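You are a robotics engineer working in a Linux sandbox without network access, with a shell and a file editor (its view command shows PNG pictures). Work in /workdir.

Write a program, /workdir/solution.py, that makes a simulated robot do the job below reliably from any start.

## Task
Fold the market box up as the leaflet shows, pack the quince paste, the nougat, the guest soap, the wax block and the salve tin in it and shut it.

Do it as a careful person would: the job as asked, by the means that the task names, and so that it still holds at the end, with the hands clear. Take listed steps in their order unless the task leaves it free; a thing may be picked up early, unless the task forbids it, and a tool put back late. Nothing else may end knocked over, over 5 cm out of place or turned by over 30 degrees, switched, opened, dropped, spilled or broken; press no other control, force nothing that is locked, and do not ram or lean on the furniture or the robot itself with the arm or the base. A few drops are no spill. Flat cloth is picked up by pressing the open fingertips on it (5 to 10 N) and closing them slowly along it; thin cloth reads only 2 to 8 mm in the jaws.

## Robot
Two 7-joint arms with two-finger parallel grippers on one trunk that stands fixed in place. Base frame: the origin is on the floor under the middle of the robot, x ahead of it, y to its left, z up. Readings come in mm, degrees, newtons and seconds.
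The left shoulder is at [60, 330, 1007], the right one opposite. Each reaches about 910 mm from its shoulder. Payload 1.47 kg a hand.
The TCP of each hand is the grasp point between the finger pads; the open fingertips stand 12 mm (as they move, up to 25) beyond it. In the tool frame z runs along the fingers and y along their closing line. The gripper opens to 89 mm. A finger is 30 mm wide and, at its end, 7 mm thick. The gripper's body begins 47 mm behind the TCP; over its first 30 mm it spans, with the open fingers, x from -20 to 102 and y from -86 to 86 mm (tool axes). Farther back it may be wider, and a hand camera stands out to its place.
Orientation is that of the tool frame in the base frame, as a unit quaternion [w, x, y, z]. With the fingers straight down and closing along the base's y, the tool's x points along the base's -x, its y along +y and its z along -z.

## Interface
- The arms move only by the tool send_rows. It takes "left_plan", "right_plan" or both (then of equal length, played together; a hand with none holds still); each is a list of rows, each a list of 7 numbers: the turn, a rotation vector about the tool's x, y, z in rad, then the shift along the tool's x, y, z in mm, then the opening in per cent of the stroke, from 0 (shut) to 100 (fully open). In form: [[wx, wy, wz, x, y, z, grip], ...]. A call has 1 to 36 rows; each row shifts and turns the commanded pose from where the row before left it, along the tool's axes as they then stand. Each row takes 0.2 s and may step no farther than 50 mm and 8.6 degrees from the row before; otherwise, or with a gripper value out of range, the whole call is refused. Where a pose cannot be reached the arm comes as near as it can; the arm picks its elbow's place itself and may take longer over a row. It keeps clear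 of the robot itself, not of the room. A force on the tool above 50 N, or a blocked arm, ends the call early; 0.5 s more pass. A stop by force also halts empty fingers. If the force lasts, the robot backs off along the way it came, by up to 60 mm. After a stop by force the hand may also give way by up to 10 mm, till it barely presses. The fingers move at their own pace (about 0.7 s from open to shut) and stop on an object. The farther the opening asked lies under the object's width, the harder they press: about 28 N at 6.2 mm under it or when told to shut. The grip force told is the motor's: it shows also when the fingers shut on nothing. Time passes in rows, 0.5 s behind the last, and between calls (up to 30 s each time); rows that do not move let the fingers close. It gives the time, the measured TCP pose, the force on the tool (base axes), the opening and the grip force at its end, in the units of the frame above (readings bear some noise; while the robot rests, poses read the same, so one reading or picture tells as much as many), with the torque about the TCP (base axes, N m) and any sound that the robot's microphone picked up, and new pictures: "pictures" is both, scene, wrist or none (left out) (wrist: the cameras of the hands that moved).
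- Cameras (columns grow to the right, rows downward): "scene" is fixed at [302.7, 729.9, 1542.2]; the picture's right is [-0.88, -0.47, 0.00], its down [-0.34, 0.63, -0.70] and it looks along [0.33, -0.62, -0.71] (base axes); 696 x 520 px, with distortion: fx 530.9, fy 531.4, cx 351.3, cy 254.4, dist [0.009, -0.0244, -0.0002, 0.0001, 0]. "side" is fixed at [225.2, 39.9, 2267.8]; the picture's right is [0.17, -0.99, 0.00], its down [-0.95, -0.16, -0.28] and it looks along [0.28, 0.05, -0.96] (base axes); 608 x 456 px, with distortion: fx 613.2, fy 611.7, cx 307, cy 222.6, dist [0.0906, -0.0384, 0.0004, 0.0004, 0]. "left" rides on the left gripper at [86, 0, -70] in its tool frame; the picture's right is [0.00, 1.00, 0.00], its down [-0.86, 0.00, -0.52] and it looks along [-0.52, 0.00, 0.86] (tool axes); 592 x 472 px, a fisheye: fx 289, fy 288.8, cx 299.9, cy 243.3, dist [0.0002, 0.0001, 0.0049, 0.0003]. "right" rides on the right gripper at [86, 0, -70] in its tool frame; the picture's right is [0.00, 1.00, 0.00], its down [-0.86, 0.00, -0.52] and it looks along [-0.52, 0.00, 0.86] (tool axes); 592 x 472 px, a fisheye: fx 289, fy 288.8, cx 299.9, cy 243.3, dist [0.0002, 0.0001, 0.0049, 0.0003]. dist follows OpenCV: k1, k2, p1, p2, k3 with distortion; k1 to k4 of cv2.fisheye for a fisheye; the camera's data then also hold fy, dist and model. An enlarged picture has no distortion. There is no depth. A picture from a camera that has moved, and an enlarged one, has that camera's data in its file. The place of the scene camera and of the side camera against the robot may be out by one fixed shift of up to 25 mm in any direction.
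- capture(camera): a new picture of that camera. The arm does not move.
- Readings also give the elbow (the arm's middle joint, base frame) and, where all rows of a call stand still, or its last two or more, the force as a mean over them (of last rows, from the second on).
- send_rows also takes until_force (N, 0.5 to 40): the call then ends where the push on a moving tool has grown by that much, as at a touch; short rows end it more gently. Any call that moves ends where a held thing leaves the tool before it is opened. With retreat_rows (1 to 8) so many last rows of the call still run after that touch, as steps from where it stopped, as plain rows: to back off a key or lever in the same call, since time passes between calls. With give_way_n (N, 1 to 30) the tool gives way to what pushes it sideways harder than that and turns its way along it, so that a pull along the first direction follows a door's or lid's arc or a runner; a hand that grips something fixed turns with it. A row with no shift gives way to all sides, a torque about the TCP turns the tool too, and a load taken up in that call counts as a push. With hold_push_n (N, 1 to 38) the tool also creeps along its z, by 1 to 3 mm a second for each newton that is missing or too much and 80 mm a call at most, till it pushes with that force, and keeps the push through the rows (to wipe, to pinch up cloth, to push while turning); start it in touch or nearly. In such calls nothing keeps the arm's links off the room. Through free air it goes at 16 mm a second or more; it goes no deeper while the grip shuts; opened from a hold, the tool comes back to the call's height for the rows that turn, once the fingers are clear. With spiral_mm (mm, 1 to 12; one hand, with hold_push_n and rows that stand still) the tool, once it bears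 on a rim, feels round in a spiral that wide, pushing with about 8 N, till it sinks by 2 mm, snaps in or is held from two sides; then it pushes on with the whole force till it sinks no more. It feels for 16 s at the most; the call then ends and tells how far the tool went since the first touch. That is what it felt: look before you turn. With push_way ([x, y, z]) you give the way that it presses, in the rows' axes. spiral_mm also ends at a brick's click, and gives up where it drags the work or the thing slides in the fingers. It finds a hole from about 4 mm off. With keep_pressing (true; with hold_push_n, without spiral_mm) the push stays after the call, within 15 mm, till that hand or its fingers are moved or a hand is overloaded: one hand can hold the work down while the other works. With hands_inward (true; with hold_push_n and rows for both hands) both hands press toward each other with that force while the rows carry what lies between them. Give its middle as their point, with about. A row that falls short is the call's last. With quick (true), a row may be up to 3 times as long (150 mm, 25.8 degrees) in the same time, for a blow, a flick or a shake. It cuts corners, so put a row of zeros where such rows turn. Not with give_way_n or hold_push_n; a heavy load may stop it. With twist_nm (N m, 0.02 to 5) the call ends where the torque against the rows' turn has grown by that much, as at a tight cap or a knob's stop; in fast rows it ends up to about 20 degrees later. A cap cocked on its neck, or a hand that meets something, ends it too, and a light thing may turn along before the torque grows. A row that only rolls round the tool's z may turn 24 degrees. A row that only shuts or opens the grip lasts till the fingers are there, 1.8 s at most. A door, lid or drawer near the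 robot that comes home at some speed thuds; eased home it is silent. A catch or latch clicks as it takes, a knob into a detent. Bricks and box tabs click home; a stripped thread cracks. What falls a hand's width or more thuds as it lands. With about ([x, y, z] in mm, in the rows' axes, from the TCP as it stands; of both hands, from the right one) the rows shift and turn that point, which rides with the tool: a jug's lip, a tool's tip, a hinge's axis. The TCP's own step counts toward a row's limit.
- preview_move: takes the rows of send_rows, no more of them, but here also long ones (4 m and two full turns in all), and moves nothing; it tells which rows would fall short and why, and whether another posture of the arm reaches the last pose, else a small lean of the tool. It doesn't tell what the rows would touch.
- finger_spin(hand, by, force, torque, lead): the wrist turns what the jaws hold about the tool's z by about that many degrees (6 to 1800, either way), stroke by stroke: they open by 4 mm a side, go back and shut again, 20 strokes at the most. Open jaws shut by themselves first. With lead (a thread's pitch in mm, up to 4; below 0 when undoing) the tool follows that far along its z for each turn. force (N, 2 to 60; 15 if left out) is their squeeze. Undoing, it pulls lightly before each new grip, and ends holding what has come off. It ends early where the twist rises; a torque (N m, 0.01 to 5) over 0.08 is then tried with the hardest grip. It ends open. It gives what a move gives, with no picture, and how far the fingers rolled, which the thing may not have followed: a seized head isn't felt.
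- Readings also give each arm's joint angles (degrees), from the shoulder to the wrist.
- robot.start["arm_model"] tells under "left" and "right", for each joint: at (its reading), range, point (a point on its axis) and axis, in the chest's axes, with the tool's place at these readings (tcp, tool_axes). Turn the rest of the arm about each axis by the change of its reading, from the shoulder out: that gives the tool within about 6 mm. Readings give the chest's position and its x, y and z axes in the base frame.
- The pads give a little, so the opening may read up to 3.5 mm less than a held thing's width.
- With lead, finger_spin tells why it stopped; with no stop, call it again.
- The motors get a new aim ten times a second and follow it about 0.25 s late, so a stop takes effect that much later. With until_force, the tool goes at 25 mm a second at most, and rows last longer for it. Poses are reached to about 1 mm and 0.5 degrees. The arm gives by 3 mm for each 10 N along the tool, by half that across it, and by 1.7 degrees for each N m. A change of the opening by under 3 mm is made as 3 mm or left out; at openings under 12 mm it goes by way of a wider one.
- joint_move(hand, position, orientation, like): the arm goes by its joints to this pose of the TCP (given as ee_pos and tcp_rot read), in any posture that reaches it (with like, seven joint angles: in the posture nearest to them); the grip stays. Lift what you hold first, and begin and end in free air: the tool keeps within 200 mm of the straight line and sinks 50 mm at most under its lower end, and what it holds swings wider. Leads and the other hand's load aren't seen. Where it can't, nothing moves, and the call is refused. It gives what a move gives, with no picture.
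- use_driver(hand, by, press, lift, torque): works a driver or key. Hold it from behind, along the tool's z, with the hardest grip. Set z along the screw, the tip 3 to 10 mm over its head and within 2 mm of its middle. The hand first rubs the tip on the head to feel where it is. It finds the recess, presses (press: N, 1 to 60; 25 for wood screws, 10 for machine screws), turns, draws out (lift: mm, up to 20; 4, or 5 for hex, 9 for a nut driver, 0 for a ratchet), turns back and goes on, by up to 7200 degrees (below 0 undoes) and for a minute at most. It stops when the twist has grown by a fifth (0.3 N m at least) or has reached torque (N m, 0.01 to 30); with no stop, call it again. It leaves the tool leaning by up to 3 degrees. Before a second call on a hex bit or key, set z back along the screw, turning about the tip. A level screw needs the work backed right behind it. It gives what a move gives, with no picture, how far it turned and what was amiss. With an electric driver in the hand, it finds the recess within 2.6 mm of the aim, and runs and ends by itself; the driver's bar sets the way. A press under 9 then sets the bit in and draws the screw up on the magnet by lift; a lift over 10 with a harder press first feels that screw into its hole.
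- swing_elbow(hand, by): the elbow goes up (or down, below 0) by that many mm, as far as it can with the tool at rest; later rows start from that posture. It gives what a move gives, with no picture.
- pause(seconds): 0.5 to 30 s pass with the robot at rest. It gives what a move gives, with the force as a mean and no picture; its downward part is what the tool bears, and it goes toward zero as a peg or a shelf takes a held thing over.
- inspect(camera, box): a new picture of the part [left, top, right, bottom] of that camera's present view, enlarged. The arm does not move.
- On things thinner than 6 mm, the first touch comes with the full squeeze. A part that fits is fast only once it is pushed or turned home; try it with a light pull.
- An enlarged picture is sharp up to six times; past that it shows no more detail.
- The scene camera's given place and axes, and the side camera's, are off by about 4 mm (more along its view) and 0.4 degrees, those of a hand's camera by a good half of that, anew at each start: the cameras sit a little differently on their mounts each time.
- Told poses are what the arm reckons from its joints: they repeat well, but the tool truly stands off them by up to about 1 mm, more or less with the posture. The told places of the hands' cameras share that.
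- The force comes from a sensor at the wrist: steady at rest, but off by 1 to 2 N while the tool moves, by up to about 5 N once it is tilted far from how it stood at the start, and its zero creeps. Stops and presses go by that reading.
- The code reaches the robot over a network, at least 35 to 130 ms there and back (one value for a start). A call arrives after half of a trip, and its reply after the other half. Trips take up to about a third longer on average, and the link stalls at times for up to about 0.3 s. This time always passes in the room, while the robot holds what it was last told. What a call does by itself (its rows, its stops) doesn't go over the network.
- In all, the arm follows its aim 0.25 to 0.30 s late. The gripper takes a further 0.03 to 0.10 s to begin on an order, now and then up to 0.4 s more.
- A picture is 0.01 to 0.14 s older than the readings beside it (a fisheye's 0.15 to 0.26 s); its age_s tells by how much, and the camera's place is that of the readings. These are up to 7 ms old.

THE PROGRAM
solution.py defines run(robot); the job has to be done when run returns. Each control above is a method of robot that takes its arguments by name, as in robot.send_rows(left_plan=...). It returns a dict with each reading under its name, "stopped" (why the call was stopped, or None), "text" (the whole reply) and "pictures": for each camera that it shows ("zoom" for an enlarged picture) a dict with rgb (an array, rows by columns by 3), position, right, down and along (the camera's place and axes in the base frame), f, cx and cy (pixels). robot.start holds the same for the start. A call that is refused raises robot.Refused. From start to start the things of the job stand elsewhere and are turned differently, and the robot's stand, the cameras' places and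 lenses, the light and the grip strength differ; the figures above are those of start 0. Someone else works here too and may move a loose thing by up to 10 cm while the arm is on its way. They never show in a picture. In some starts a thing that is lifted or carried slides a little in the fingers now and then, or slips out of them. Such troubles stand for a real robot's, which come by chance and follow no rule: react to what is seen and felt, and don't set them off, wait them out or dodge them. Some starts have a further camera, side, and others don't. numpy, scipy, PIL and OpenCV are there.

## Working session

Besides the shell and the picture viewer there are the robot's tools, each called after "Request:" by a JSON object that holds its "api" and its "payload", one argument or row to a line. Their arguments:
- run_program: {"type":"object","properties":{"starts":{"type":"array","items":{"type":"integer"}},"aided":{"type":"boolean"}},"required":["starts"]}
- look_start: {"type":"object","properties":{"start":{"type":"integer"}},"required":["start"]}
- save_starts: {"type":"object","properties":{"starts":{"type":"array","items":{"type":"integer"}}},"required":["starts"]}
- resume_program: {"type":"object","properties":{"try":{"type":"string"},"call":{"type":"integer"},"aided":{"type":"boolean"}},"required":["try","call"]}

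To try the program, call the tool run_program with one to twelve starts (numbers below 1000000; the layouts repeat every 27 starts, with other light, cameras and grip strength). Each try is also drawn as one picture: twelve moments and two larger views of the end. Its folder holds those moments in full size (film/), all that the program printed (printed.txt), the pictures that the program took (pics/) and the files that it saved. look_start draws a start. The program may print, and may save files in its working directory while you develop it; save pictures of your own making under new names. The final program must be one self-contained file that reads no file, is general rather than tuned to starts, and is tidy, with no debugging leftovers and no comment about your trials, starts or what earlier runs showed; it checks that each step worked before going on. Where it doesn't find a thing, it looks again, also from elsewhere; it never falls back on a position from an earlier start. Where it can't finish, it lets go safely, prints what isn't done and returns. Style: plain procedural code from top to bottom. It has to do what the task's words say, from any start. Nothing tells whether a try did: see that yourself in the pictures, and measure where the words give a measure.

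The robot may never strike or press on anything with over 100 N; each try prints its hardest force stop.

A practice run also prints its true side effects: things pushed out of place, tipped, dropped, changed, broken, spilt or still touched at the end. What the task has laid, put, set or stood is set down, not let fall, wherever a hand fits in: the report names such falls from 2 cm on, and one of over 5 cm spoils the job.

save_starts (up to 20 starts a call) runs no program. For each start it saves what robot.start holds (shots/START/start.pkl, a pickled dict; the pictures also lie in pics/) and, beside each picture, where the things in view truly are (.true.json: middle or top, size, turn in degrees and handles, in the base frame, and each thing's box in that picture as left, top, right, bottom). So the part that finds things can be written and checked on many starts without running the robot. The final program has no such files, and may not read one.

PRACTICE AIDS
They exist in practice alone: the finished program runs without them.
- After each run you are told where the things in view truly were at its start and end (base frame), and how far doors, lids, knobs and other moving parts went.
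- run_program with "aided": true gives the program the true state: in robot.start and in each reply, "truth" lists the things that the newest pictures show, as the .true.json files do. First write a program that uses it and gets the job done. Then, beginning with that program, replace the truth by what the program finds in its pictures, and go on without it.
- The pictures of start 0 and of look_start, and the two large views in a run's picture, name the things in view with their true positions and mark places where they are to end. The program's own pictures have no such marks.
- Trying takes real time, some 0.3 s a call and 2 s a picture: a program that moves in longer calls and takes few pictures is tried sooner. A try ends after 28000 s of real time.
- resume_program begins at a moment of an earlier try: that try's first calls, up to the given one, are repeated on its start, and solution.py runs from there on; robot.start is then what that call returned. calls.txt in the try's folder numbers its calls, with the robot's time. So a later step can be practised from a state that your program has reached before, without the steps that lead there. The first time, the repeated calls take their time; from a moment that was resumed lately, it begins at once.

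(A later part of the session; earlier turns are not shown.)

```bash
cd /workdir && cat src/e_fold.py
```

```text
# ---------------------------------------------------------------- folding the tray

def hand_on(side):
    return HANDS[side > 0]


def overhang(x=0):
    """The box frame's y at which the table ends, for the box frame's x."""
    p = W((x, 0, 0))
    return edge_x(p[1]) - p[0]


def ready(side):
    """The way to where a hand waits, over its side of the box."""
    return [raised(hand_on(side), 100), tip((side * 160, 0, 150), down(90))]


def hold_base(side):
    hand = hand_on(side)
    R = lean(90 - 90 * side, 15) @ down(90 - 90 * side)
    fly(**{hand: [raised(hand, 90), tip((25 * side, 25, 80), R)], other(hand): ready(-side)})
    unwind(other(hand))
    go(**{hand: tip((25 * side, 25, tip_drop(R) + 4.8), R)})
    press_down(hand, 20)


def side_up(side):
    """Get under a side wall where it overhangs, and bend it well over so that it stays up."""
    hand, out = hand_on(side), 90 - 90 * side
    hold_base(-side)
    entry = min(-52, overhang(side * 135) - 19)

    def R(a):
        return lean(out, np.interp(a, [60, 150], [35, 5])) @ down(np.interp(a, [40, 110], [180 - out, 90]))

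    def under(x, z):
        return tip(vec(side * x, entry, z) - R(0)[:, 0] * 14, R(0))

    def arc(a):
        along, normal = vec(side * cosd(a), 0, sind(a)), vec(side * sind(a), 0, -cosd(a))
        return touch(vec(side * 86.3, np.interp(a, [50, 110], [entry, 5]), 1) + 36 * along + normal, normal, R(a))

    fly(**{hand: under(175, 80)})
    go(**{hand: [under(150, -14), under(128, -14), under(126, -2), under(121, 10)]
          + [arc(a) for a in (*range(40, 144, 12), 144)]}, step=30, rest=1)
    go(**{hand: [arc(a) for a in (124, 104, 110)] + [tip((side * 115, 0, 80), R(150))]}, onward=True)
    return bent(look(hand), hand + ' side', 70, 15)


def pinch_wall(hand, p, R, thickness, lean_out=0):
    """Grip a wall from above; its top may lean out along the box's x."""
    go(**{hand: [tip(np.add(p, (lean_out, 0, z)), R, 45) for z in (55, 15)] + [tip(p, R, 32)]}, step=25)
    go(**{hand: tip(p, R)}, rest=2)
    if abs(gap_of(hand) - thickness) > 1.5:
        raise Stuck('a wall of the box is not in the grip')


def hold_side(side):
    """Hold a side wall upright."""
    hand = hand_on(side)
    if not holds(hand):
        fly(**{hand: [raised(hand, 72), tip((side * 92, 25, 75), down(90), 45)]})
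        pinch_wall(hand, (side * 86.3, 25, 14), down(90), 2.3, side * 6)
    S['angles'][hand + ' side'] = 90


def ear_in(side, end):
    """Sweep an ear round with one finger and pinch it against its side wall."""
    hand, R = hand_on(side), down(90)

    def sweep(x, y, z=11):
        return finger((side * x, end * y, z), (-side, 0, 0), R, 62)

    def pinch(gap, z=14, y=36):
        return tip((side * (87.5 - gap / 2), end * y, z), R, gap)

    hold_side(-side)
    let_go(hand)
    fly(**{hand: sweep(128, 104, 75)})
    go(**{hand: [sweep(128, 104, 25), sweep(109, 106, 24), sweep(100, 108), sweep(66, 100)]}, step=35)
    go(**{hand: [sweep(53, 80), sweep(50, 55)] + [pinch(gap) for gap in (36, 26, 18, 12)]}, rest=1, onward=True)
    go(**{hand: [pinch(26), pinch(26, y=-12), pinch(26, 70, -12)]})
    return bent(look(hand), hand + (' back ear' if end > 0 else ' front ear'), 88, 20)


def fold_sides():
    for side in (-1, 1):
        persist('a side wall does not stay up', side_up, side)


def fold_ears():
    for side in (-1, 1):
        for end in (-1, 1):
            persist('an ear does not stay in', ear_in, side, end)


def flank_on(p, along, R, side, depth):
    """Where the fingertip is when the side of the shut fingers bears on a card's edge at p, depth from their end."""
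    normal = unit(np.cross(R[:, 2], along))
    normal *= np.sign(normal @ side)
    d = R.T @ normal
    return p - normal - R @ (15.5 * np.tanh(4 * d[0]), 10 * np.tanh(2 * d[1]), -depth)


def scoop(a, aside=0):
    """The right fingers under the side edge of the front wall, which stands at the angle a."""
    late = np.interp(a, [45, 84], [0, 1])
    R = lean(-20 * late, 48 - 10 * late) @ down(70 * late)
    along = vec(0, -cosd(a), sind(a))
    p = vec(83 + aside, -70.7, .9) + np.interp(a, [10, 55, 80], [58, 85, 98]) * along
    return tip(flank_on(p, along, R, vec(0, sind(a), cosd(a)), 34), R)


def roll(b):
    """One finger pushes the inner wall over by the angle b while the other comes to back the front wall."""
    skew = np.interp(b, [0, 40, 60, 68, 75, 90, 145], [20, 2, 12, 15, 30, 55, 90])
    across_jaws, normal = vec(cosd(skew), -sind(skew), 0), vec(0, cosd(b), -sind(b))
    spare = np.interp(b, [0, 38, 60, 68, 75, 90, 100, 110, 140], [30, 20, -2, -1, 5, 4, -1, -2, 0])
    r, rim = np.interp(b, [100, 150], [36, 46]), min(b, 90)
    p = vec(np.interp(b, [40, 70, 95, 145], [42, 34, 34, 52]),
            -70.7 + 5.7 * sind(rim) + r * sind(b), 51.3 + 5.7 * cosd(rim) + r * cosd(b))
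    tilt = 20
    for _ in range(3):
        R = lean(-skew, tilt) @ down(90 - skew)
        d = R.T @ normal
        pusher = p - normal * (.9 + 11.5 * abs(d[0]) + 3.3 * abs(d[1]) + 4 * (np.hypot(d[0], d[2]) - d[2]))
        to_corner = vec(86.3, -71.3, 0) - pusher
        span = to_corner @ across_jaws + spare
        if b > 60:
            span -= max(0, to_corner @ (sind(skew), cosd(skew), 0) - 15.5) * cosd(skew) / sind(skew)
        tilt = np.clip(np.degrees(np.arctan2(pusher[2] - 34, span)), 0, 35)
    return finger(pusher, -across_jaws, R, np.clip(span / cosd(tilt) - 3.3, 8, 88))


def squeeze_front():
    """Squeeze the doubled front wall and slide down off it, which draws the tabs to their slots. Gives if it was thin."""
    def at(z, gap):
        return tip((48, -67.8, z), down(0), gap)

    go(right=at(15, 0), rest=2, onward=True)
    thickness = gap_of('right')
    go(right=at(12.5, 0), rest=1, onward=True)
    go(right=[at(12, 13), at(11, 13)], rest=1, onward=True)
    go(right=[at(11, 30), at(11, 30), at(90, 30)], onward=True)
    return 6 < thickness < 10.5


def front_over():
    """Raise the front wall, roll the inner wall over the ears and squeeze the two together."""
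    hold_side(-1)
    fly(right=ready(1))
    unwind('right')
    fly(right=tip_at(W((150, -130, 70)), scoop(0)[1]))
    S['angles'].update(front=47, rim=45, inner=25)
    go(right=[scoop(-8, 55)] + [scoop(a) for a in (-8, 0, 15, 30)])
    go(right=[scoop(a) for a in (40, 50, 60, 68, 76, 84)], step=30, onward=True)
    go(right=roll(-6), step=15, onward=True)
    free = vec(*S['reply']['right_force'])
    for first, last in ((0, 37.5), (37.5, 60), (60, 82.5), (82.5, 105), (105, 120), (120, 150)):
        go(right=[roll(b) for b in np.arange(first + 7.5, last + 1, 7.5)], step=30, onward=True)
        if np.linalg.norm(S['reply']['right_force'] - free) > 14:
            go(right=here('right', (0, 0, 10), 80), rest=1)
            return False
    R = down(0)
    go(right=[tip((48, -71.8 + gap / 2, z), R, gap) for gap, z in ((25, 9), (22, 9), (19, 10), (16, 11.5), (13, 13))],
       onward=True)
    if not squeeze_front():
        return False
    S['angles'].update({'front': 90, 'rim': 85, 'inner': 95, 'left side': 90, 'right side': 90},
                       **{name: 90 for name in PANELS if 'ear' in name})
    return locate(look('right'))


def tabs_home():
    """Press on the front wall's rim till the inner wall's two tabs have clicked into their slots."""
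    R = lean(-45, 12) @ down(0)
    hold_side(-1)
    for again in (False, True):
        if again:
            fly(right=tip((48, -66, 80), down(0), 34))
            go(right=tip((48, -66, 15), down(0), 34), step=25)
            squeeze_front()
        fly(right=tip((40, -68, 80), R))
        go(right=tip((30, -68, 62), R), rest=1)
        go(right=tip((30, -68, 44), R), step=4, until_force=15)
        go(right=tip((50, -75, 90), R))
        if S['clicks'] > 1:
            break
    return locate(look('right')) and S['clicks'] > 0


def fold_front():
    S['clicks'] = 0
    persist('the inner wall does not go down', front_over)
    persist("the inner wall's tabs do not click home", tabs_home)


# ---------------------------------------------------------------- folding the lid

def lid_edge(a, aside=0):
    """The right fingers under the edge of the lid's wing, with the back wall at the angle a."""
    R, along = lean(0, 42) @ down(180), vec(0, cosd(a), sind(a))
    p = flank_on(vec(125 + aside, 70.7, .9) + 125 * along, along, R, vec(0, -sind(a), cosd(a)), 22)
    return tip(p + R[:, 2] * max(0, 2.5 + tip_drop(R) - p[2]) / R[2, 2], R)


def fork(a, bend, gap, x=54):
    """The right fingers round the flap from the side, with the back wall at the angle a."""
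    along = vec(0, cosd(a + bend), sind(a + bend))
    return tip(vec(x, 70.7 + 183 * cosd(a), .9 + 183 * sind(a)) + 22 * along, frame((-1, 0, 0), along), gap)


TRAY_GRIP = vec(-86.3, 0, 24), down(-90)


def hold_tray():
    """Hold the tray by its left wall, with the right hand waiting beside the lid."""
    grip, R = TRAY_GRIP
    if not holds('left'):
        fly(left=tip(grip + (0, 0, 55), R, 45), right=[raised('right', 120), tip_at(W((180, 190, 70)), lid_edge(0)[1])])
        if not locate(look(*HANDS)):
            raise Stuck('the tray is not where it was folded')
        pinch_wall('left', grip, R, 2.3)


def slide_tray(*box):
    set_box(*box)
    go(left=tip(*TRAY_GRIP), step=15)


def back_up():
    """Tip the tray to get under the lid, and raise the lid with the back wall."""
    hold_tray()
    grip, R = TRAY_GRIP
    pivot = vec(0, max(-70.7, overhang()), 0)
    tipped = rot((1, 0, 0), np.degrees(44 / (195 - pivot[1])))
    go(left=tip(pivot + tipped @ (grip - pivot), tipped @ R), turn=4)
    go(right=[lid_edge(14, 40), lid_edge(14)], step=30)
    go(left=tip(grip - (0, 0, 1), R), turn=4)
    go(right=[lid_edge(a) for a in range(20, 98, 11)], step=30)
    go(right=[lid_edge(a) for a in (80, 65, 50, 35, 25)], step=35)
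    go(right=here('right', (45, 0, 30)))
    views = from_above('right')
    return bent(views, 'back', 31, 10) and locate(views, 'back')


def fold_back():
    let_go('left')
    persist('the back wall does not stay up', back_up)


def flap_in():
    """Take the flap between the right fingers and twist it over."""
    hold_tray()
    x, y, yaw = S['box']
    slide_tray(min(x, max(490, edge_x(y) - 32)), y, yaw)
    rest = S['angles']['back']
    fly(right=[tip_at(W((170, 190, 150)), lid_edge(0)[1]), fork(rest, 0, 50, 150)])
    go(right=[fork(rest, 0, 50), fork(34, 0, 20), fork(38, 0, 5)], rest=2)
    go(right=[fork(38, bend, 5) for bend in range(8, 100, 8)], short_ok=True)
    go(right=[fork(34, 70, 20), fork(rest, 50, 40), fork(rest, 50, 40, 150)])
    go(right=tip_at(W((170, 190, 150)), lid_edge(0)[1]))
    slide_tray(work_x(y), y, yaw)
    return bent(from_above('right'), 'flap', 45, 20)


def fold_flap():
    persist("the lid's flap does not stay in", flap_in)
    let_go('left')


def on_lid(a, side):
    """Two spread fingers, leaning to the given side, on the lid at the angle a."""
    R = lean(90 - 90 * side, 24) @ down(90 - 90 * side)
    return finger((side * 22, 70.7 + 145 * cosd(a), 2 + 145 * sind(a) + tip_drop(R)), (0, 1, 0), R, 54)


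def tray_down(side):
    """The tray tips up while the lid is held flat: press it back onto the table."""
    hand, R = hand_on(side), lean(90 - 90 * side, 18) @ down(90 - 90 * side)
    way = [raised(hand, 110), tip((side * 15, 30, 110), R)]
    for a in (40, 30, 20, 10, 3):
        along, normal = vec(0, -cosd(a), sind(a)), vec(0, sind(a), cosd(a))
        way.append(touch(vec(side * 15, 70.7, .9) + 65 * along + normal, normal, R))
    go(**{hand: way})


def wing_in(side):
    """With a fingertip under a wing, the other hand presses the lid flat; the wing is then laid over onto it."""
    hand, helper, out = hand_on(side), hand_on(-side), 90 - 90 * side

    def R(a):
        return lean(out, np.interp(a, [60, 150], [40, 14])) @ down(np.interp(a, [50, 120], [180 - out, 90]))

    def arc(a):
        along, normal = vec(side * cosd(a), 0, sind(a)), vec(side * sind(a), 0, -cosd(a))
        return touch(vec(side * 82, 195, 1) + 33 * along + normal, normal, R(a))

    fly(**{hand: [raised(hand, 130), tip((side * 170, 195, 130), R(0)), tip((side * 160, 195, 45), R(0))],
           helper: [raised(helper, 130), on_lid(55, -side)]})
    go(**{hand: [tip((side * x, 195, 12), R(0)) for x in (152, 108)]})
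    go(**{helper: [on_lid(a, -side) for a in np.linspace(40, 0, 7)]}, step=20)
    press_down(helper, 22)
    go(**{hand: [arc(a) for a in range(50, 171, 12)]}, step=30)
    go(**{hand: here(hand, (0, 0, -20))}, step=4, until_force=15)
    go(**{hand: [arc(a) for a in (160, 140, 120, 100)] + [tip((side * 120, 195, 90), R(150))]})
    go(**{helper: [raised(helper, 70), tip_at(W((-side * 170, 150, 130)), on_lid(0, -side)[1])]})
    tray_down(side)
    S['angles'].update({'back': 29, hand + ' wing': 92})
    return bent(overview(*HANDS), hand + ' wing', 92, 22)


def fold_wings():
    for side in (1, -1):
        persist('a wing of the lid does not stay in', wing_in, side)


# ---------------------------------------------------------------- moving and shutting the box

def carry_box(poses):
    """Slide the box through poses by its front wall."""
    R, p = down(0), vec(0, -67.8, 24.5)
    for _ in range(2):
        fly(right=[raised('right', 120), tip(p + (0, 0, 55), R, 45)], left=parked('left'))
        if locate(look('right')):
            break
        overview(*HANDS)
    pinch_wall('right', p, R, 8.1)
    corners = np.array([S['box'], *poses])
    way = []
    for q in np.vstack(track(corners, 6)[:, 1:]):
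        set_box(*q)
        way.append(tip(p, R))
    go(right=way, step=30, turn=6)
    go(right=tip(p, R, 30), rest=1)
    go(right=tip(p + (0, 0, 65), R, 30))
    if not locate(look('right')):
        overview(*HANDS)


def set_for_packing():
    y = S['box'][1]
    carry_box([(edge_x(y) + 85, y, -90)])


def behind(y, z, tilt, gap=0):
    """The left hand's upper fingertip at (y, z) behind the lid."""
    return finger((0, y, z), (0, -1, 1), lean(90, tilt) @ down(0), gap)


def on_top(a, s, off=3):
    """The point s from the hinge on the outside of the lid, which is open by the angle a."""
    return vec(70.7, 51.3) + s * vec(-cosd(a), sind(a)) + off * vec(sind(a), cosd(a))


def straddle(a, s, spare=0):
    """One left finger on the lid and the other behind the back wall."""
    upper = on_top(a, s, 2.5)
    d = vec(74.5 + spare, 25) - upper
    return behind(*upper, np.degrees(np.arctan2(-d[1], d[0])), np.linalg.norm(d) - 6.6)


def flank(y, z, tilt):
    """The narrow side of the right fingers facing the box's front at (y, z)."""
    R = lean(-90, tilt) @ down(-90)
    return tip(vec(0, y, z) + R[:, 0] * 15.5, R, 40)


def lid_down():
    """Push the back wall up and the lid over, while the right fingers steady the box and then steer the flap in."""
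    fly(right=[raised('right', 90), flank(-95, 90, 35)], left=[raised('left', 170), behind(290, 150, 60)])
    go(right=[flank(-85, 40, 35), flank(-72, 40, 35)], left=[behind(270, 75, 60), behind(210, 62, 60)])
    go(left=[behind(73.7 + 160 * cosd(a), 160 * sind(a), np.interp(a, [30, 88], [60, 52])) for a in range(30, 89, 8)]
       + [behind(76, 120, 52), behind(72, 80, 52), behind(*on_top(75, 28), 50), behind(*on_top(65, 28), 48),
          behind(*on_top(55, 30), 46, 10)])
    go(left=[behind(*on_top(47, 37), 46, 30), straddle(40, 45, 8), straddle(34, 50, 6), straddle(28, 55, 5)])
    go(left=straddle(22, 60, 5))
    go(right=[flank(-80, 38, 35), flank(-100, 38, 35), flank(-110, 75, 8)])
    S['angles'].update(back=90, lid=66)
    locate(look('right'), 'lid', 'flap')
    go(left=straddle(22, 60), right=[flank(-88, 75, 8), flank(-82, 68, 8), flank(-70, 61, 6), flank(-58, 58, 4)], step=10)
    go(left=[straddle(a, 60) for a in (17, 12, 9)],
       right=[flank(-58, 57, 4), flank(-58, 56, 4), flank(-60, 56, 4)], step=5)
    go(right=[flank(-75, 58, 10), flank(-110, 80, 20)])
    go(left=[straddle(a, 60) for a in (4, 1, -1)], step=5)
    go(left=[here('left', (0, 15, 25)), here('left', (0, 60, 80))])
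    S['angles'].update(back=89, flap=87)
    return bent(look(*HANDS), 'lid', 92, 7)


def shut_box():
    y = S['box'][1]
    carry_box([(edge_x(y) + 75, y, -70), (edge_x(0) + 90, 0, -35), (edge_x(-20) + 115, -20, 0)])
    persist('the lid does not stay shut', lid_down)


# ---------------------------------------------------------------- the job

STEPS = [('finding the things', survey),
         ("bringing the blank to the table's edge", bring_blank),
         ('folding up the side walls', fold_sides),
         ('folding in the ears', fold_ears),
         ('folding and locking the front wall', fold_front),
         ('folding up the back wall', fold_back),
         ("folding the lid's flap", fold_flap),
         ("folding the lid's wings", fold_wings),
         ('setting the box back on the table', set_for_packing),
         ('packing the goods', pack_goods),
         ('shutting the box', shut_box)]


def withdraw():
    """Let go of everything and lift the hands clear."""
    for hand in HANDS:
        try:
            go(**{hand: here(hand, gap=min(gap_of(hand) + 14, OPEN))}, rest=2)
            fly(**{hand: parked(hand)}, speed=1)
        except (Stuck, S['robot'].Refused) as trouble:
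            print('The %s hand could not be lifted clear: %s' % (hand, trouble))


def run(robot):
    S.clear()
    S.update({'robot': robot, 'reply': dict(robot.start), 'aim': {}, 'angles': {}, 'table': 740., 'table doubt': 15,
              'gap': {hand: robot.start[hand + '_finger_gap'] for hand in HANDS},
              'mount': {hand: np.zeros(6) for hand in HANDS}, 'box': np.zeros(3), 'clicks': 0})
    for i, (_, step) in enumerate(STEPS):
        try:
            step()
        except (Stuck, robot.Refused) as trouble:
            print('Stopped: %s. Not done: %s.' % (trouble, ', '.join(what for what, _ in STEPS[i:])))
            break
    else:
        print('The box is folded, packed and shut.')
    withdraw()
```

```bash
cd /workdir && cat src/d_goods.py && cat tools/build.sh && ls dev tools && ls -d runs/* 2>/dev/null | tail -5; ls
```

```text
# ---------------------------------------------------------------- surveying

def survey_views():
    """Views of the whole table, from two places for each hand."""
    views = []
    for left, right, height in ((450, -400, 390), (190, -130, 360)):
        z = S['table'] + height
        fly(left=[raised('left', 150), (vec(600, left, z), down(90), OPEN)],
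            right=[raised('right', 150), (vec(600, right, z), down(-90), OPEN)], speed=2.5)
        unwind(*HANDS)
        views += look(*HANDS)
    return views


def close_views():
    """Views of the table from lower down, stop by stop along it."""
    for x, y in ((520, 330), (700, 300), (600, 480), (600, 170)):
        fly(left=[raised('left', 150), tip_at((x, y, S['table'] + 280), down(0), OPEN)],
            right=[raised('right', 150), tip_at((x, 40 - y, S['table'] + 280), down(0), OPEN)])
        yield look(*HANDS)


def find_anywhere(views, names):
    S['goods'].update(find_goods(views, names, grid(330, 1000, -600, 700, 2, HEIGHT)))


def search_goods(names):
    """Look all over the table for goods whose places are not known."""
    for views in close_views():
        find_anywhere(views, [name for name in names if name not in S['goods']])
        if all(name in S['goods'] for name in names):
            return
    raise Stuck('not found: ' + ', '.join(name for name in names if name not in S['goods']))


def survey():
    views = survey_views()
    more = close_views()
    while find_blank(views) < .7 or find_edge(views) < .12:
        views += next(more, None) or give_up("the blank or the table's edge is not to be seen")
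    S['table doubt'] = 2
    S['goods'] = {}
    find_anywhere(views, GOODS)
    if len(S['goods']) < len(GOODS):
        search_goods(GOODS)
    map_table(views)


# ---------------------------------------------------------------- handling the goods

GRIP_HEIGHT = 7


def radius(name):
    return np.linalg.norm(GOODS[name]['outline'], axis=1).max()


def off_good(name, points):
    """How far points lie beside a good on the table."""
    place, flat = S['goods'][name], points[..., :2].reshape(-1, 2)
    return outside_silhouette(GOODS[name]['outline'], 0, flat, place, vec(0, 0, 1)).reshape(points.shape[:-1])


def off_tray(points):
    """How far points lie beside the folded box and its open lid."""
    local = L(points)
    return np.max([abs(local[..., 0]) - 88, -72 - local[..., 1], local[..., 1] - 270], 0)


def in_tray(place):
    x, y, _ = L((*place[:2], 0))
    return 'back' in S['angles'] and abs(x) < 80 and abs(y) < 62


def arm_strain(hand, tips, R):
    """How far a fingertip place is out of the arm's reach, or asks for too straight a wrist."""
    d = tips - 270 * R[..., 2] - SHOULDER[hand]
    length = np.linalg.norm(d, axis=-1, keepdims=True)
    dip = np.arccos(np.clip((length ** 2 + 427 ** 2 - 297 ** 2) / (2 * 427 * length), -1, 1))
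    forearm = unit(d) * np.cos(dip) - unit((0, 0, 1) - unit(d) * unit(d)[..., 2:]) * np.sin(dip)
    bend = np.degrees(np.arccos(np.clip((forearm * R[..., 2]).sum(-1), -1, 1)))
    return np.maximum(length[..., 0] - 708, 0) + 4 * np.maximum(31 - bend, 0) + np.maximum(280 - length[..., 0], 0)


def grip_rotation(a, tilt):
    return lean(a + 180, tilt) @ down(a)


def grip_point(place, tilt):
    floor = 1.8 * in_tray(place)
    return vec(*place[:2], S['table'] + floor + max(GRIP_HEIGHT, 3.5 + tip_drop(grip_rotation(0, tilt))))


def hand_crowding(name, tips, R, opening):
    """How much the fingers would meet other goods or the tray's walls, and the hand anything tall."""
    corners = [(x, s * (opening / 2 + y), 0) for x in (-16, 0, 16) for y in (0, 10) for s in (-1, 1)]
    fingers = tips[..., None, :] + corners @ R.T
    body = tips[..., None, :] + [(x, y, -100) for x, y in ((110, 0), (-57, 0), (0, 86), (0, -86))] @ R.T
    clear = np.min([np.full(tips.shape[:-1], 99.)]
                   + [off_good(n, fingers).min(-1) for n in S['goods'] if n != name], 0)
    tall = room(body).min(-1)
    if in_tray(S['goods'][name]) and tips.ndim == 1:
        clear = min(clear, ((84, 63) - abs(L(fingers)[:, :2])).min() + 3)
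    elif 'back' in S['angles']:
        tall = np.minimum(tall, off_tray(body).min(-1) + 20)
    return 8 * np.maximum(4 - clear, 0) + .5 * np.maximum(15 - tall, 0)


def best_grip(name, packing):
    """The best way to grip a good where it lies: (cost, hand, bearing, tilt, width, opening)."""
    good, place = GOODS[name], S['goods'][name]
    hand = HANDS[int(place[1] < 0)]
    choices = []
    for closing, width in good['grips'][:1 if packing else None]:
        for a in place[2] + closing + 90 + np.arange(0, 360, good['repeat']):
            twist = abs(wrap(a - outward(hand, place)))
            for tilt in (0,) if packing else (0, 10, 18, 25, 31, 37, 43):
                p, R = grip_point(place, tilt), grip_rotation(a, tilt)
                for spare in (24, 12):
                    opening = min(width + spare, OPEN)
                    cost = (10 * arm_strain(hand, p, R) + hand_crowding(name, p, R, opening)
                            + .02 * twist + 2 * max(twist - 110, 0) + .15 * tilt + .2 * (24 + width - opening))
                    choices.append((cost, hand, a, tilt, width, opening))
    return min(choices)


def can_pack(name):
    return best_grip(name, True)[0] < 30


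def recheck(views, names):
    """Bring the places of goods up to date where the views show them. Gives the names of those not seen."""
    missing = []
    for name in names:
        x, y, _ = S['goods'][name]
        seen = find_goods(views, [name], grid(x - 140, x + 140, y - 140, y + 140, 1.25, HEIGHT))
        S['goods'].update(seen)
        missing += [name] * (not seen)
    return missing


def find_again(name):
    del S['goods'][name]
    search_goods([name])
    fly(*map(parked, HANDS))


def take(name, packing):
    """Grip a good on the table. Gives (hand, bearing, tilt, width), or None where it has to be tried afresh."""
    _, hand, a, tilt, width, opening = best_grip(name, packing)
    place, R = S['goods'][name], grip_rotation(a, tilt)
    p = grip_point(place, tilt)
    back = .2 * unit((SHOULDER[hand] - p) * (1, 1, 0)) + (0, 0, 1)
    low = 70 if in_tray(place) else 45
    ways = {hand: [raised(hand, 150), tip_at(p + 143 * back, R, opening), tip_at(p + low * back, R, opening)]}
    if abs(L(pose(other(hand))[0])[0]) < 200 and 'back' in S['angles']:
        ways[other(hand)] = parked(other(hand))
    fly(**ways)
    if recheck(look(hand), [name]):
        find_again(name)
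        return None
    seen = S['goods'][name]
    turned = wrap(seen[2] - place[2], GOODS[name]['repeat'])
    if np.linalg.norm(seen[:2] - place[:2]) > 15 or abs(turned) > 15:
        return None
    a += turned
    p, R = grip_point(seen, tilt), grip_rotation(a, tilt)
    go(**{hand: [tip_at(p + (0, 0, z), R, opening) for z in (low - 10, 19)]}, holding=True)
    go(**{hand: tip_at(p, R, opening)}, step=7, until_force=5)
    if pose(hand)[0][2] < tip_at(p, R, opening)[0][2] + 4:
        go(**{hand: tip_at(p, R, width)[:2] + (width + 9,)})
        go(**{hand: here(hand, gap=0)}, rest=1, holding=True)
        if -4 < gap_of(hand) - width < 8:
            return hand, a, tilt, gap_of(hand)
    go(**{hand: here(hand, gap=opening)}, rest=2)
    go(**{hand: raised(hand, 75)})
    return None


def still_held(hand, width):
    return abs(gap_of(hand) - width) < 3.5


def lost(name, hand):
    """After a slip: open the hand, and look for the good under it."""
    p = pose(hand)[0]
    S['goods'][name] = vec(p[0], p[1], 0)
    go(**{hand: [raised(hand, 40)[:2] + (60,), raised(hand, 130)[:2] + (OPEN,)]})
    if recheck(look(hand), [name]):
        find_again(name)


def set_down(hand, aim, width):
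    """Lower a held good till it bears, and give how far over the aim that was."""
    go(**{hand: (aim[0] - (0, 0, 3), aim[1], 0)}, step=5, until_force=3, holding=True)
    return pose(hand)[0][2] - aim[0][2]


def free_spot(name, hand, tilt, width, in_the_way):
    """Where to put a good so that it is near enough to pack and out of the way: (fingertip place, bearing)."""
    start = grip_point(S['goods'][name], tilt)
    spots = grid(380, 860, -560, 640, 12, start[2] - S['table']).reshape(-1, 3)
    spots = spots[(spots[:, 0] > edge_x(spots[:, 1]) + 55) & (room(spots) > 55)]
    distance = np.linalg.norm((spots - SHOULDER[hand])[:, :2], axis=1)
    cost = (.2 * np.linalg.norm(spots - start, axis=1) + 1.5 * np.maximum(distance - 650, 0)
            + 4 * np.maximum(in_the_way(spots) + radius(name) + 15, 0)
            + 2 * np.maximum(95 - room(spots), 0) + 50 * ((spots[:, 1] < 0) != (hand == 'right')))
    for n in S['goods'].keys() - {name}:
        cost += 5 * np.maximum(radius(name) + 32 - off_good(n, spots), 0)
    if not in_tray(start):
        for s in (.25, .5, .75):
            between = start + (spots - start) * s
            cost += 5 * np.maximum(min(55, room(start)) - room(between), 0)
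            if 'back' in S['angles']:
                cost += 5 * np.maximum(min(70, off_tray(start)) - off_tray(between), 0)
    choices = []
    for i in np.argsort(cost)[:600]:
        a = outward(hand, spots[i])
        choices.append((cost[i] + 10 * arm_strain(hand, spots[i], grip_rotation(a, tilt)), i, a))
    _, i, a = min(choices)
    return spots[i], a


def shift_good(name, in_the_way):
    """Move a good to a better place on the table, or part of the way there."""
    from_tray = in_tray(S['goods'][name])
    grip = take(name, False)
    if grip is None:
        return
    hand, a, tilt, width = grip
    place = S['goods'][name]
    spot, b = free_spot(name, hand, tilt, width, in_the_way)
    way = np.linspace(grip_point(place, tilt), spot, 12)
    crossing = any(off_good(n, way).min() < radius(n) + 30 for n in S['goods'] if n != name)
    lift = vec(0, 0, 62 if from_tray else 27 if crossing else 9)
    p, R, _ = tip_at(spot, grip_rotation(b, tilt), width)
    fly(**{hand: [here(hand, lift), (p + lift, R, 0), (p + (0, 0, 6), R, 0)]}, speed=1, holding=True)
    if not still_held(hand, width):
        return lost(name, hand)
    set_down(hand, (p, R), width)
    S['goods'][name] = vec(*spot[:2], place[2] + b - a)
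    go(**{hand: here(hand, gap=min(width + 14, OPEN))}, rest=1)
    go(**{hand: raised(hand, 60)})
    if recheck(look(hand), [name]):
        find_again(name)


def pack_good(name):
    """One try at taking a good from the table into its place in the box."""
    grip = take(name, True)
    if grip is None:
        return
    hand, a, _, width = grip
    place, slot = S['goods'][name], vec(*GOODS[name]['slot'], GRIP_HEIGHT + 1.8)
    toward = outward(hand, W(slot))
    b = toward + wrap(S['box'][2] - toward, 180)

    def at(p):
        return tip_at(W(p), down(b), width)[:2] + (0,)

    side = np.sign(L((*place[:2], 0))[0])
    gate = vec(side * 145, slot[1], GRIP_HEIGHT)
    way = np.linspace(grip_point(place, 0), W(gate), 12)
    crossing = any(off_good(n, way).min() < radius(n) + 30 for n in S['goods'] if n != name and not in_tray(S['goods'][n]))
    lift = vec(0, 0, 27 if crossing else 12)
    over = vec(0, 0, 58)
    fly(**{hand: [here(hand, lift), at(gate + lift), at(gate + over + (0, 0, 2)), at(slot + over)]},
        speed=1, holding=True)
    if not still_held(hand, width):
        return lost(name, hand)
    if not locate(look(hand)):
        overview(other(hand))
    for inward in (0, 9, 18):
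        slot[0] = GOODS[name]['slot'][0] - inward * np.sign(slot[0])
        go(**{hand: at(slot + over)}, holding=True)
        if not still_held(hand, width) or set_down(hand, at(slot), width) < 30:
            break
        go(**{hand: here(hand, (0, 0, 8))}, holding=True)
    else:
        raise Stuck('the %s does not go down into the box' % name)
    if not still_held(hand, width):
        return lost(name, hand)
    go(**{hand: here(hand, gap=width + 5)}, rest=1)
    go(**{hand: raised(hand, 110)})
    S['goods'][name] = vec(*W(slot)[:2], place[2] + b - a)
    recheck(look(hand), [name])


def pack_goods():
    def near_box(points):
        return 75 - off_tray(points)

    for _ in range(3):
        for name in GOODS:
            for _ in range(10):
                if in_tray(S['goods'][name]):
                    break
                if can_pack(name):
                    pack_good(name)
                else:
                    shift_good(name, near_box)
            else:
                raise Stuck('the %s could not be packed' % name)
        fly(left=parked('left'), right=[raised('right', 130), tip((-5, 0, 130), down(0), OPEN)])
        missing = recheck(look('right'), GOODS)
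        if missing:
            missing = recheck(overview(*HANDS), missing)
        for name in missing:
            find_again(name)
        if all(map(in_tray, S['goods'].values())):
            return
    raise Stuck('the goods do not stay in the box')


# ---------------------------------------------------------------- bringing the blank to the table's edge

# Where a fingertip sits in a notch of the blank and the way out of it; the notches that the two hands can use together.
NOTCHES = {'back': (vec(123, 132.6, 0), vec(13, 5, 0)), 'front': (vec(101, -137.3, 0), vec(7, -7, 0))}
PAIRS = [((first, s), (second, -s)) for first, second in (('back', 'back'), ('back', 'front'), ('front', 'back'))
         for s in (-1, 1)]
FIELD = np.stack(np.meshgrid(*[np.arange(-480, 481, 4.)] * 2, indexing='ij'), -1)


def distances(mask):
    return 4 * (cv2.distanceTransform((~mask).astype(np.uint8), cv2.DIST_L2, 5)
                - cv2.distanceTransform(mask.astype(np.uint8), cv2.DIST_L2, 5))


FROM_BLANK = distances(on_blank(FIELD) | np.any(
    [np.linalg.norm(abs(FIELD[..., :1]) * (1, 0) + FIELD * (0, 1) - p[:2], axis=-1) < 24 for p, _ in NOTCHES.values()], 0))
FROM_WORK = distances(np.any([(abs(FIELD[..., 0]) < x) & (FIELD[..., 1] < y)
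                              for x, y in ((215, 10), (182, 225), (140, 300))], 0))


def placed(poses, points):
    """Points of the blank on the table, for many poses (x, y, yaw) at once."""
    c, s = cosd(poses[..., 2:]), sind(poses[..., 2:])
    x, y = np.asarray(points, float).T[:2]
    return np.stack([poses[..., :1] + c * x - s * y, poses[..., 1:2] + s * x + c * y], -1)


def field_at(field, poses, points):
    """A distance field of the blank at points of the table, for many poses at once."""
    c, s = cosd(poses[..., 2:]), sind(poses[..., 2:])
    x, y = points[:, 0] - poses[..., :1], points[:, 1] - poses[..., 1:2]
    i, j = (np.clip(np.round((v + 480) / 4).astype(int), 0, 240) for v in (c * x + s * y, c * y - s * x))
    return field[i, j]


def track(corners, count=8):
    """Poses along the legs between corner poses; one more axis, for the legs."""
    s = np.linspace(0, 1, count + 1)[:, None]
    return corners[..., :-1, None, :] * (1 - s) + corners[..., 1:, None, :] * s


def excess(x):
    return np.maximum(x, 0)


def stretch(poses, pair):
    """For both hands: how far a notch is out of easy reach, and how much of a lean across the blank makes up for it."""
    arms = placed(poses, [NOTCHES[kind][0] * (s, 1, 1) for kind, s in pair]) - [SHOULDER[h][:2] for h in HANDS]
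    sideways = placed(poses * (0, 0, 1), [(s, 0) for _, s in pair])
    return excess(np.linalg.norm(arms, axis=-1) - 690), excess((unit(arms) * sideways).sum(-1))


def pair_trouble(poses, pair):
    """What speaks against guiding the blank through each leg with the fingers in a pair of notches."""
    tips = placed(poses, [NOTCHES[kind][0] * (s, 1, 1) for kind, s in pair])
    x, y = tips[..., 0], tips[..., 1]
    short, gain = stretch(poses, pair)
    trouble = (excess(short - 60 * gain ** 2 - 5) + .03 * short + excess(edge_x(y) - 45 - x)
               + excess(65 - room(tips))).max((-1, -2))
    trouble += excess(118 - y[..., 0] + y[..., 1]).max(-1)
    at_edge = abs(x - edge_x(y) + 5) < 22
    return trouble + (excess(np.diff(x, axis=-2) - .5) * (at_edge[..., 1:, :] | at_edge[..., :-1, :])).sum((-1, -2))


def in_the_way(corners, points):
    """How deep points lie in what the blank sweeps, or in the space that folding needs."""
    swept = field_at(FROM_BLANK, track(corners), points).min((-2, -3)) - 6
    return -np.minimum(swept, field_at(FROM_WORK, corners[..., -1, :], points))


def work_x(y):
    """The base lies so far onto the table that the front parts overhang, but the hands have room before the trunk."""
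    return edge_x(y) + np.clip(425 - edge_x(y), 14, 33)


def rate_ways(corners):
    """The cost of ways for the blank, and the pair of notches for each of their legs."""
    poses = track(corners)
    middle = placed(poses, [(0, 55)])[..., 0, :]
    trouble = excess(edge_x(middle[..., 1]) + 45 - middle[..., 0]).max((1, 2))
    trouble += excess(min(12, room(W(np.pad(RIM, ((0, 0), (0, 1))))).min()) - room(placed(poses, RIM[::6]))).max((1, 2, 3))
    goal = corners[:, -1]
    wings = placed(goal, [(-85, 195), (85, 195)]) - [SHOULDER[hand][:2] for hand in HANDS]
    trouble += excess(np.linalg.norm(wings, axis=-1) - 706).max(1)
    pairs = np.stack([pair_trouble(poses, pair) for pair in PAIRS], -1)
    choices = np.indices((len(PAIRS),) * 3 + (1,)).reshape(4, -1).T
    options = 20 * pairs[:, range(4), choices].sum(-1) + 50 * (np.diff(choices) != 0).sum(1)
    depth = in_the_way(corners, np.array(list(S['goods'].values()))) + [radius(name) for name in S['goods']]
    goods = (80 * (depth > 0) + .3 * np.clip(depth + 15, 0, 60)).sum(1)
    length = np.linalg.norm(np.diff(corners, axis=1) * (1, 1, 3), axis=-1).sum(1)
    cost = 20 * trouble + options.min(1) + goods + .1 * length + .2 * abs(goal[:, 1] - 40)
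    return cost, choices[options.argmin(1)]


def plan_way():
    """A way for the blank to the table's edge, ending with a straight pull: its corner poses and pairs of notches."""
    random = np.random.default_rng(1)
    start = S['box'].copy()
    square = -90 - np.degrees(np.arctan(S['edge'][1]))
    start[2] = square + wrap(start[2] - square)

    def ways(v):
        y = np.clip(v[:, 6], -10, 90)
        goal = np.column_stack([work_x(y), y, np.full(len(y), square)])
        straight = start + (goal + (22, 0, 0) - start)[:, None] * vec(0, 1, 2, 3)[:, None] / 3
        return np.hstack([straight + np.pad(v[:, :6].reshape(-1, 2, 3), ((0, 0), (1, 1), (0, 0))), goal[:, None]])

    spread = vec(60, 60, 25, 50, 50, 20, 40)
    tries = random.normal(size=(1500, 7)) * spread + (0, 0, 0, 0, 0, 0, 40)
    for scale in np.geomspace(.6, .06, 9):
        best = tries[np.argsort(rate_ways(ways(tries))[0])[:25]]
        tries = np.vstack([best, np.repeat(best, 16, 0) + random.normal(size=(400, 7)) * spread * scale])
    cost, pairs = rate_ways(ways(tries))
    i = cost.argmin()
    return ways(tries)[i], pairs[i]


def see_blank():
    """Whether the hands see the blank about where it should be; if not, it is looked for afresh."""
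    views = look(*HANDS)
    if fit_box(views, PANELS, reaches=(20, 14, 8, 5, 3)) > .6:
        recheck(views, [name for name, place in S['goods'].items() if field_at(FROM_BLANK, S['box'], place[None]) < 110])
        return True
    if find_blank(survey_views()) < .7:
        raise Stuck('the blank is not to be seen')
    return False


def guide_blank(corners, pair):
    """Set a shut fingertip in each of two opposite notches and slide the blank through the corner poses."""
    expected = S['box'].copy()
    seats = {}
    for hand, (kind, s) in zip(HANDS, pair):
        p, out = (v * (s, 1, 1) for v in NOTCHES[kind])
        twists = [max(abs(wrap(q[2] + flip - outward(hand, placed(q, [p])[0]))) for q in corners) for flip in (0, 180)]
        seats[hand] = p, out, 180 * np.argmin(twists)

    def at(hand, q, z, loose=0):
        p, out, a = seats[hand]
        short, gain = (v[HANDS.index(hand)] for v in stretch(q, pair))
        R = lean(q[2] + 90 + 90 * np.sign(p[0]), min(short / 4, 15 * gain)) @ down(q[2] + a)
        return tip_at((*placed(q, [p + loose * out])[0], S['table'] + z + 11.5 * abs(R[2, 0])), R)

    fly(**{h: [raised(h, 150), at(h, corners[0], 120, 1)] for h in HANDS})
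    unwind(*HANDS)
    fly(**{h: at(h, corners[0], 30, 1) for h in HANDS})
    if not see_blank() or np.abs(S['box'] - expected).max() > 12:
        return
    corners = corners.copy()
    corners[0] += S['box'] - expected
    go(**{h: at(h, corners[0], 7, 1) for h in HANDS})
    touches = {}
    for hand in HANDS:
        if go(**{hand: at(hand, corners[0], -6, 1)}, step=3, until_force=4)['stopped']:
            touches[hand] = S['table'] + pose(hand)[0][2] - at(hand, corners[0], 0, 1)[0][2]
    if touches:
        S['table'], S['table doubt'] = np.mean(list(touches.values())) + .4, .7
    level = {hand: touches.get(hand, S['table']) - S['table'] - 2 for hand in HANDS}
    poses = np.vstack([corners[:1], *track(corners, 6)[:, 1:]])
    go(**{h: [at(h, q, level[h]) for q in poses] for h in HANDS}, step=7, turn=2, rest=1)
    go(**{h: [at(h, corners[-1], z, .3) for z in (level[h] + 2, 70)] for h in HANDS})
    set_box(*corners[-1, :2], wrap(corners[-1, 2]))
    see_blank()


def at_work_place():
    x, y, yaw = S['box']
    return abs(x - work_x(y)) < 7 and -20 < y < 100 and abs(wrap(yaw + 90 + np.degrees(np.arctan(S['edge'][1])))) < 3.5


def bring_blank():
    for _ in range(16):
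        if at_work_place():
            corners, pairs = np.array([S['box'], S['box']]), None
        else:
            corners, pairs = plan_way()
        blocking = [n for n, place in S['goods'].items() if in_the_way(corners, place[None])[0] + radius(n) > 0]
        if blocking:
            shift_good(blocking[0], lambda points: in_the_way(corners, points))
        elif pairs is None:
            break
        else:
            legs = np.argmax(np.r_[pairs, -1] != pairs[0])
            guide_blank(corners[:legs + 1], PAIRS[pairs[0]])
    else:
        raise Stuck("the blank could not be brought to the table's edge")
    views = []
    for x, a in ((-60, 180), (-150, 0)):
        fly(left=[raised('left', 110), tip((x - 15, 30, 120), down(150 if a else 0), OPEN)],
            right=[raised('right', 110), tip((15 - x, 30, 120), down(30 if a else 180), OPEN)])
        views += look(*HANDS)
    if fit_box(views, PANELS, reaches=(5, 3, 2, 2), calibrate=True) < .65:
        raise Stuck('the blank is not where it was brought')
#!/bin/bash
# build.sh [dev settings] [experiment file]  (no argument: final program)
cd /workdir; cat src/[a-e]_*.py > solution.py
if [ -n "$1" ]; then cat dev/shim.py $2 >> solution.py; printf "SCENE=CHEAT=False; LAST=99; FROM=''; EXP=None\n$1\n" >> solution.py; fi
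python3 -m py_compile solution.py && rm -rf __pycache__
dev:
e1.py
e2.py
e3.py
e4.py
lib0.py
lib1.py
lib2.py
m.py
s1.py
s2.py
s3.py
shim.py
x1.py

tools:
build.sh
cam.py
crop.py
dry.py
dry_extra.py
dv.py
geom_truth.py
kin.py
last.sh
lg.sh
list_starts.py
mont.py
t1.py
t10.py
t11.py
t12.py
t2.py
t3.py
t4.py
t5.py
t6.py
t7.py
t8.py
t9.py
tl.sh
v.py
runs/054_start44
runs/054_start52
runs/055_start44
runs/056_start44
runs/057_start44
dev
pics
runs
shots
solution.py
src
start0
tools
view
```

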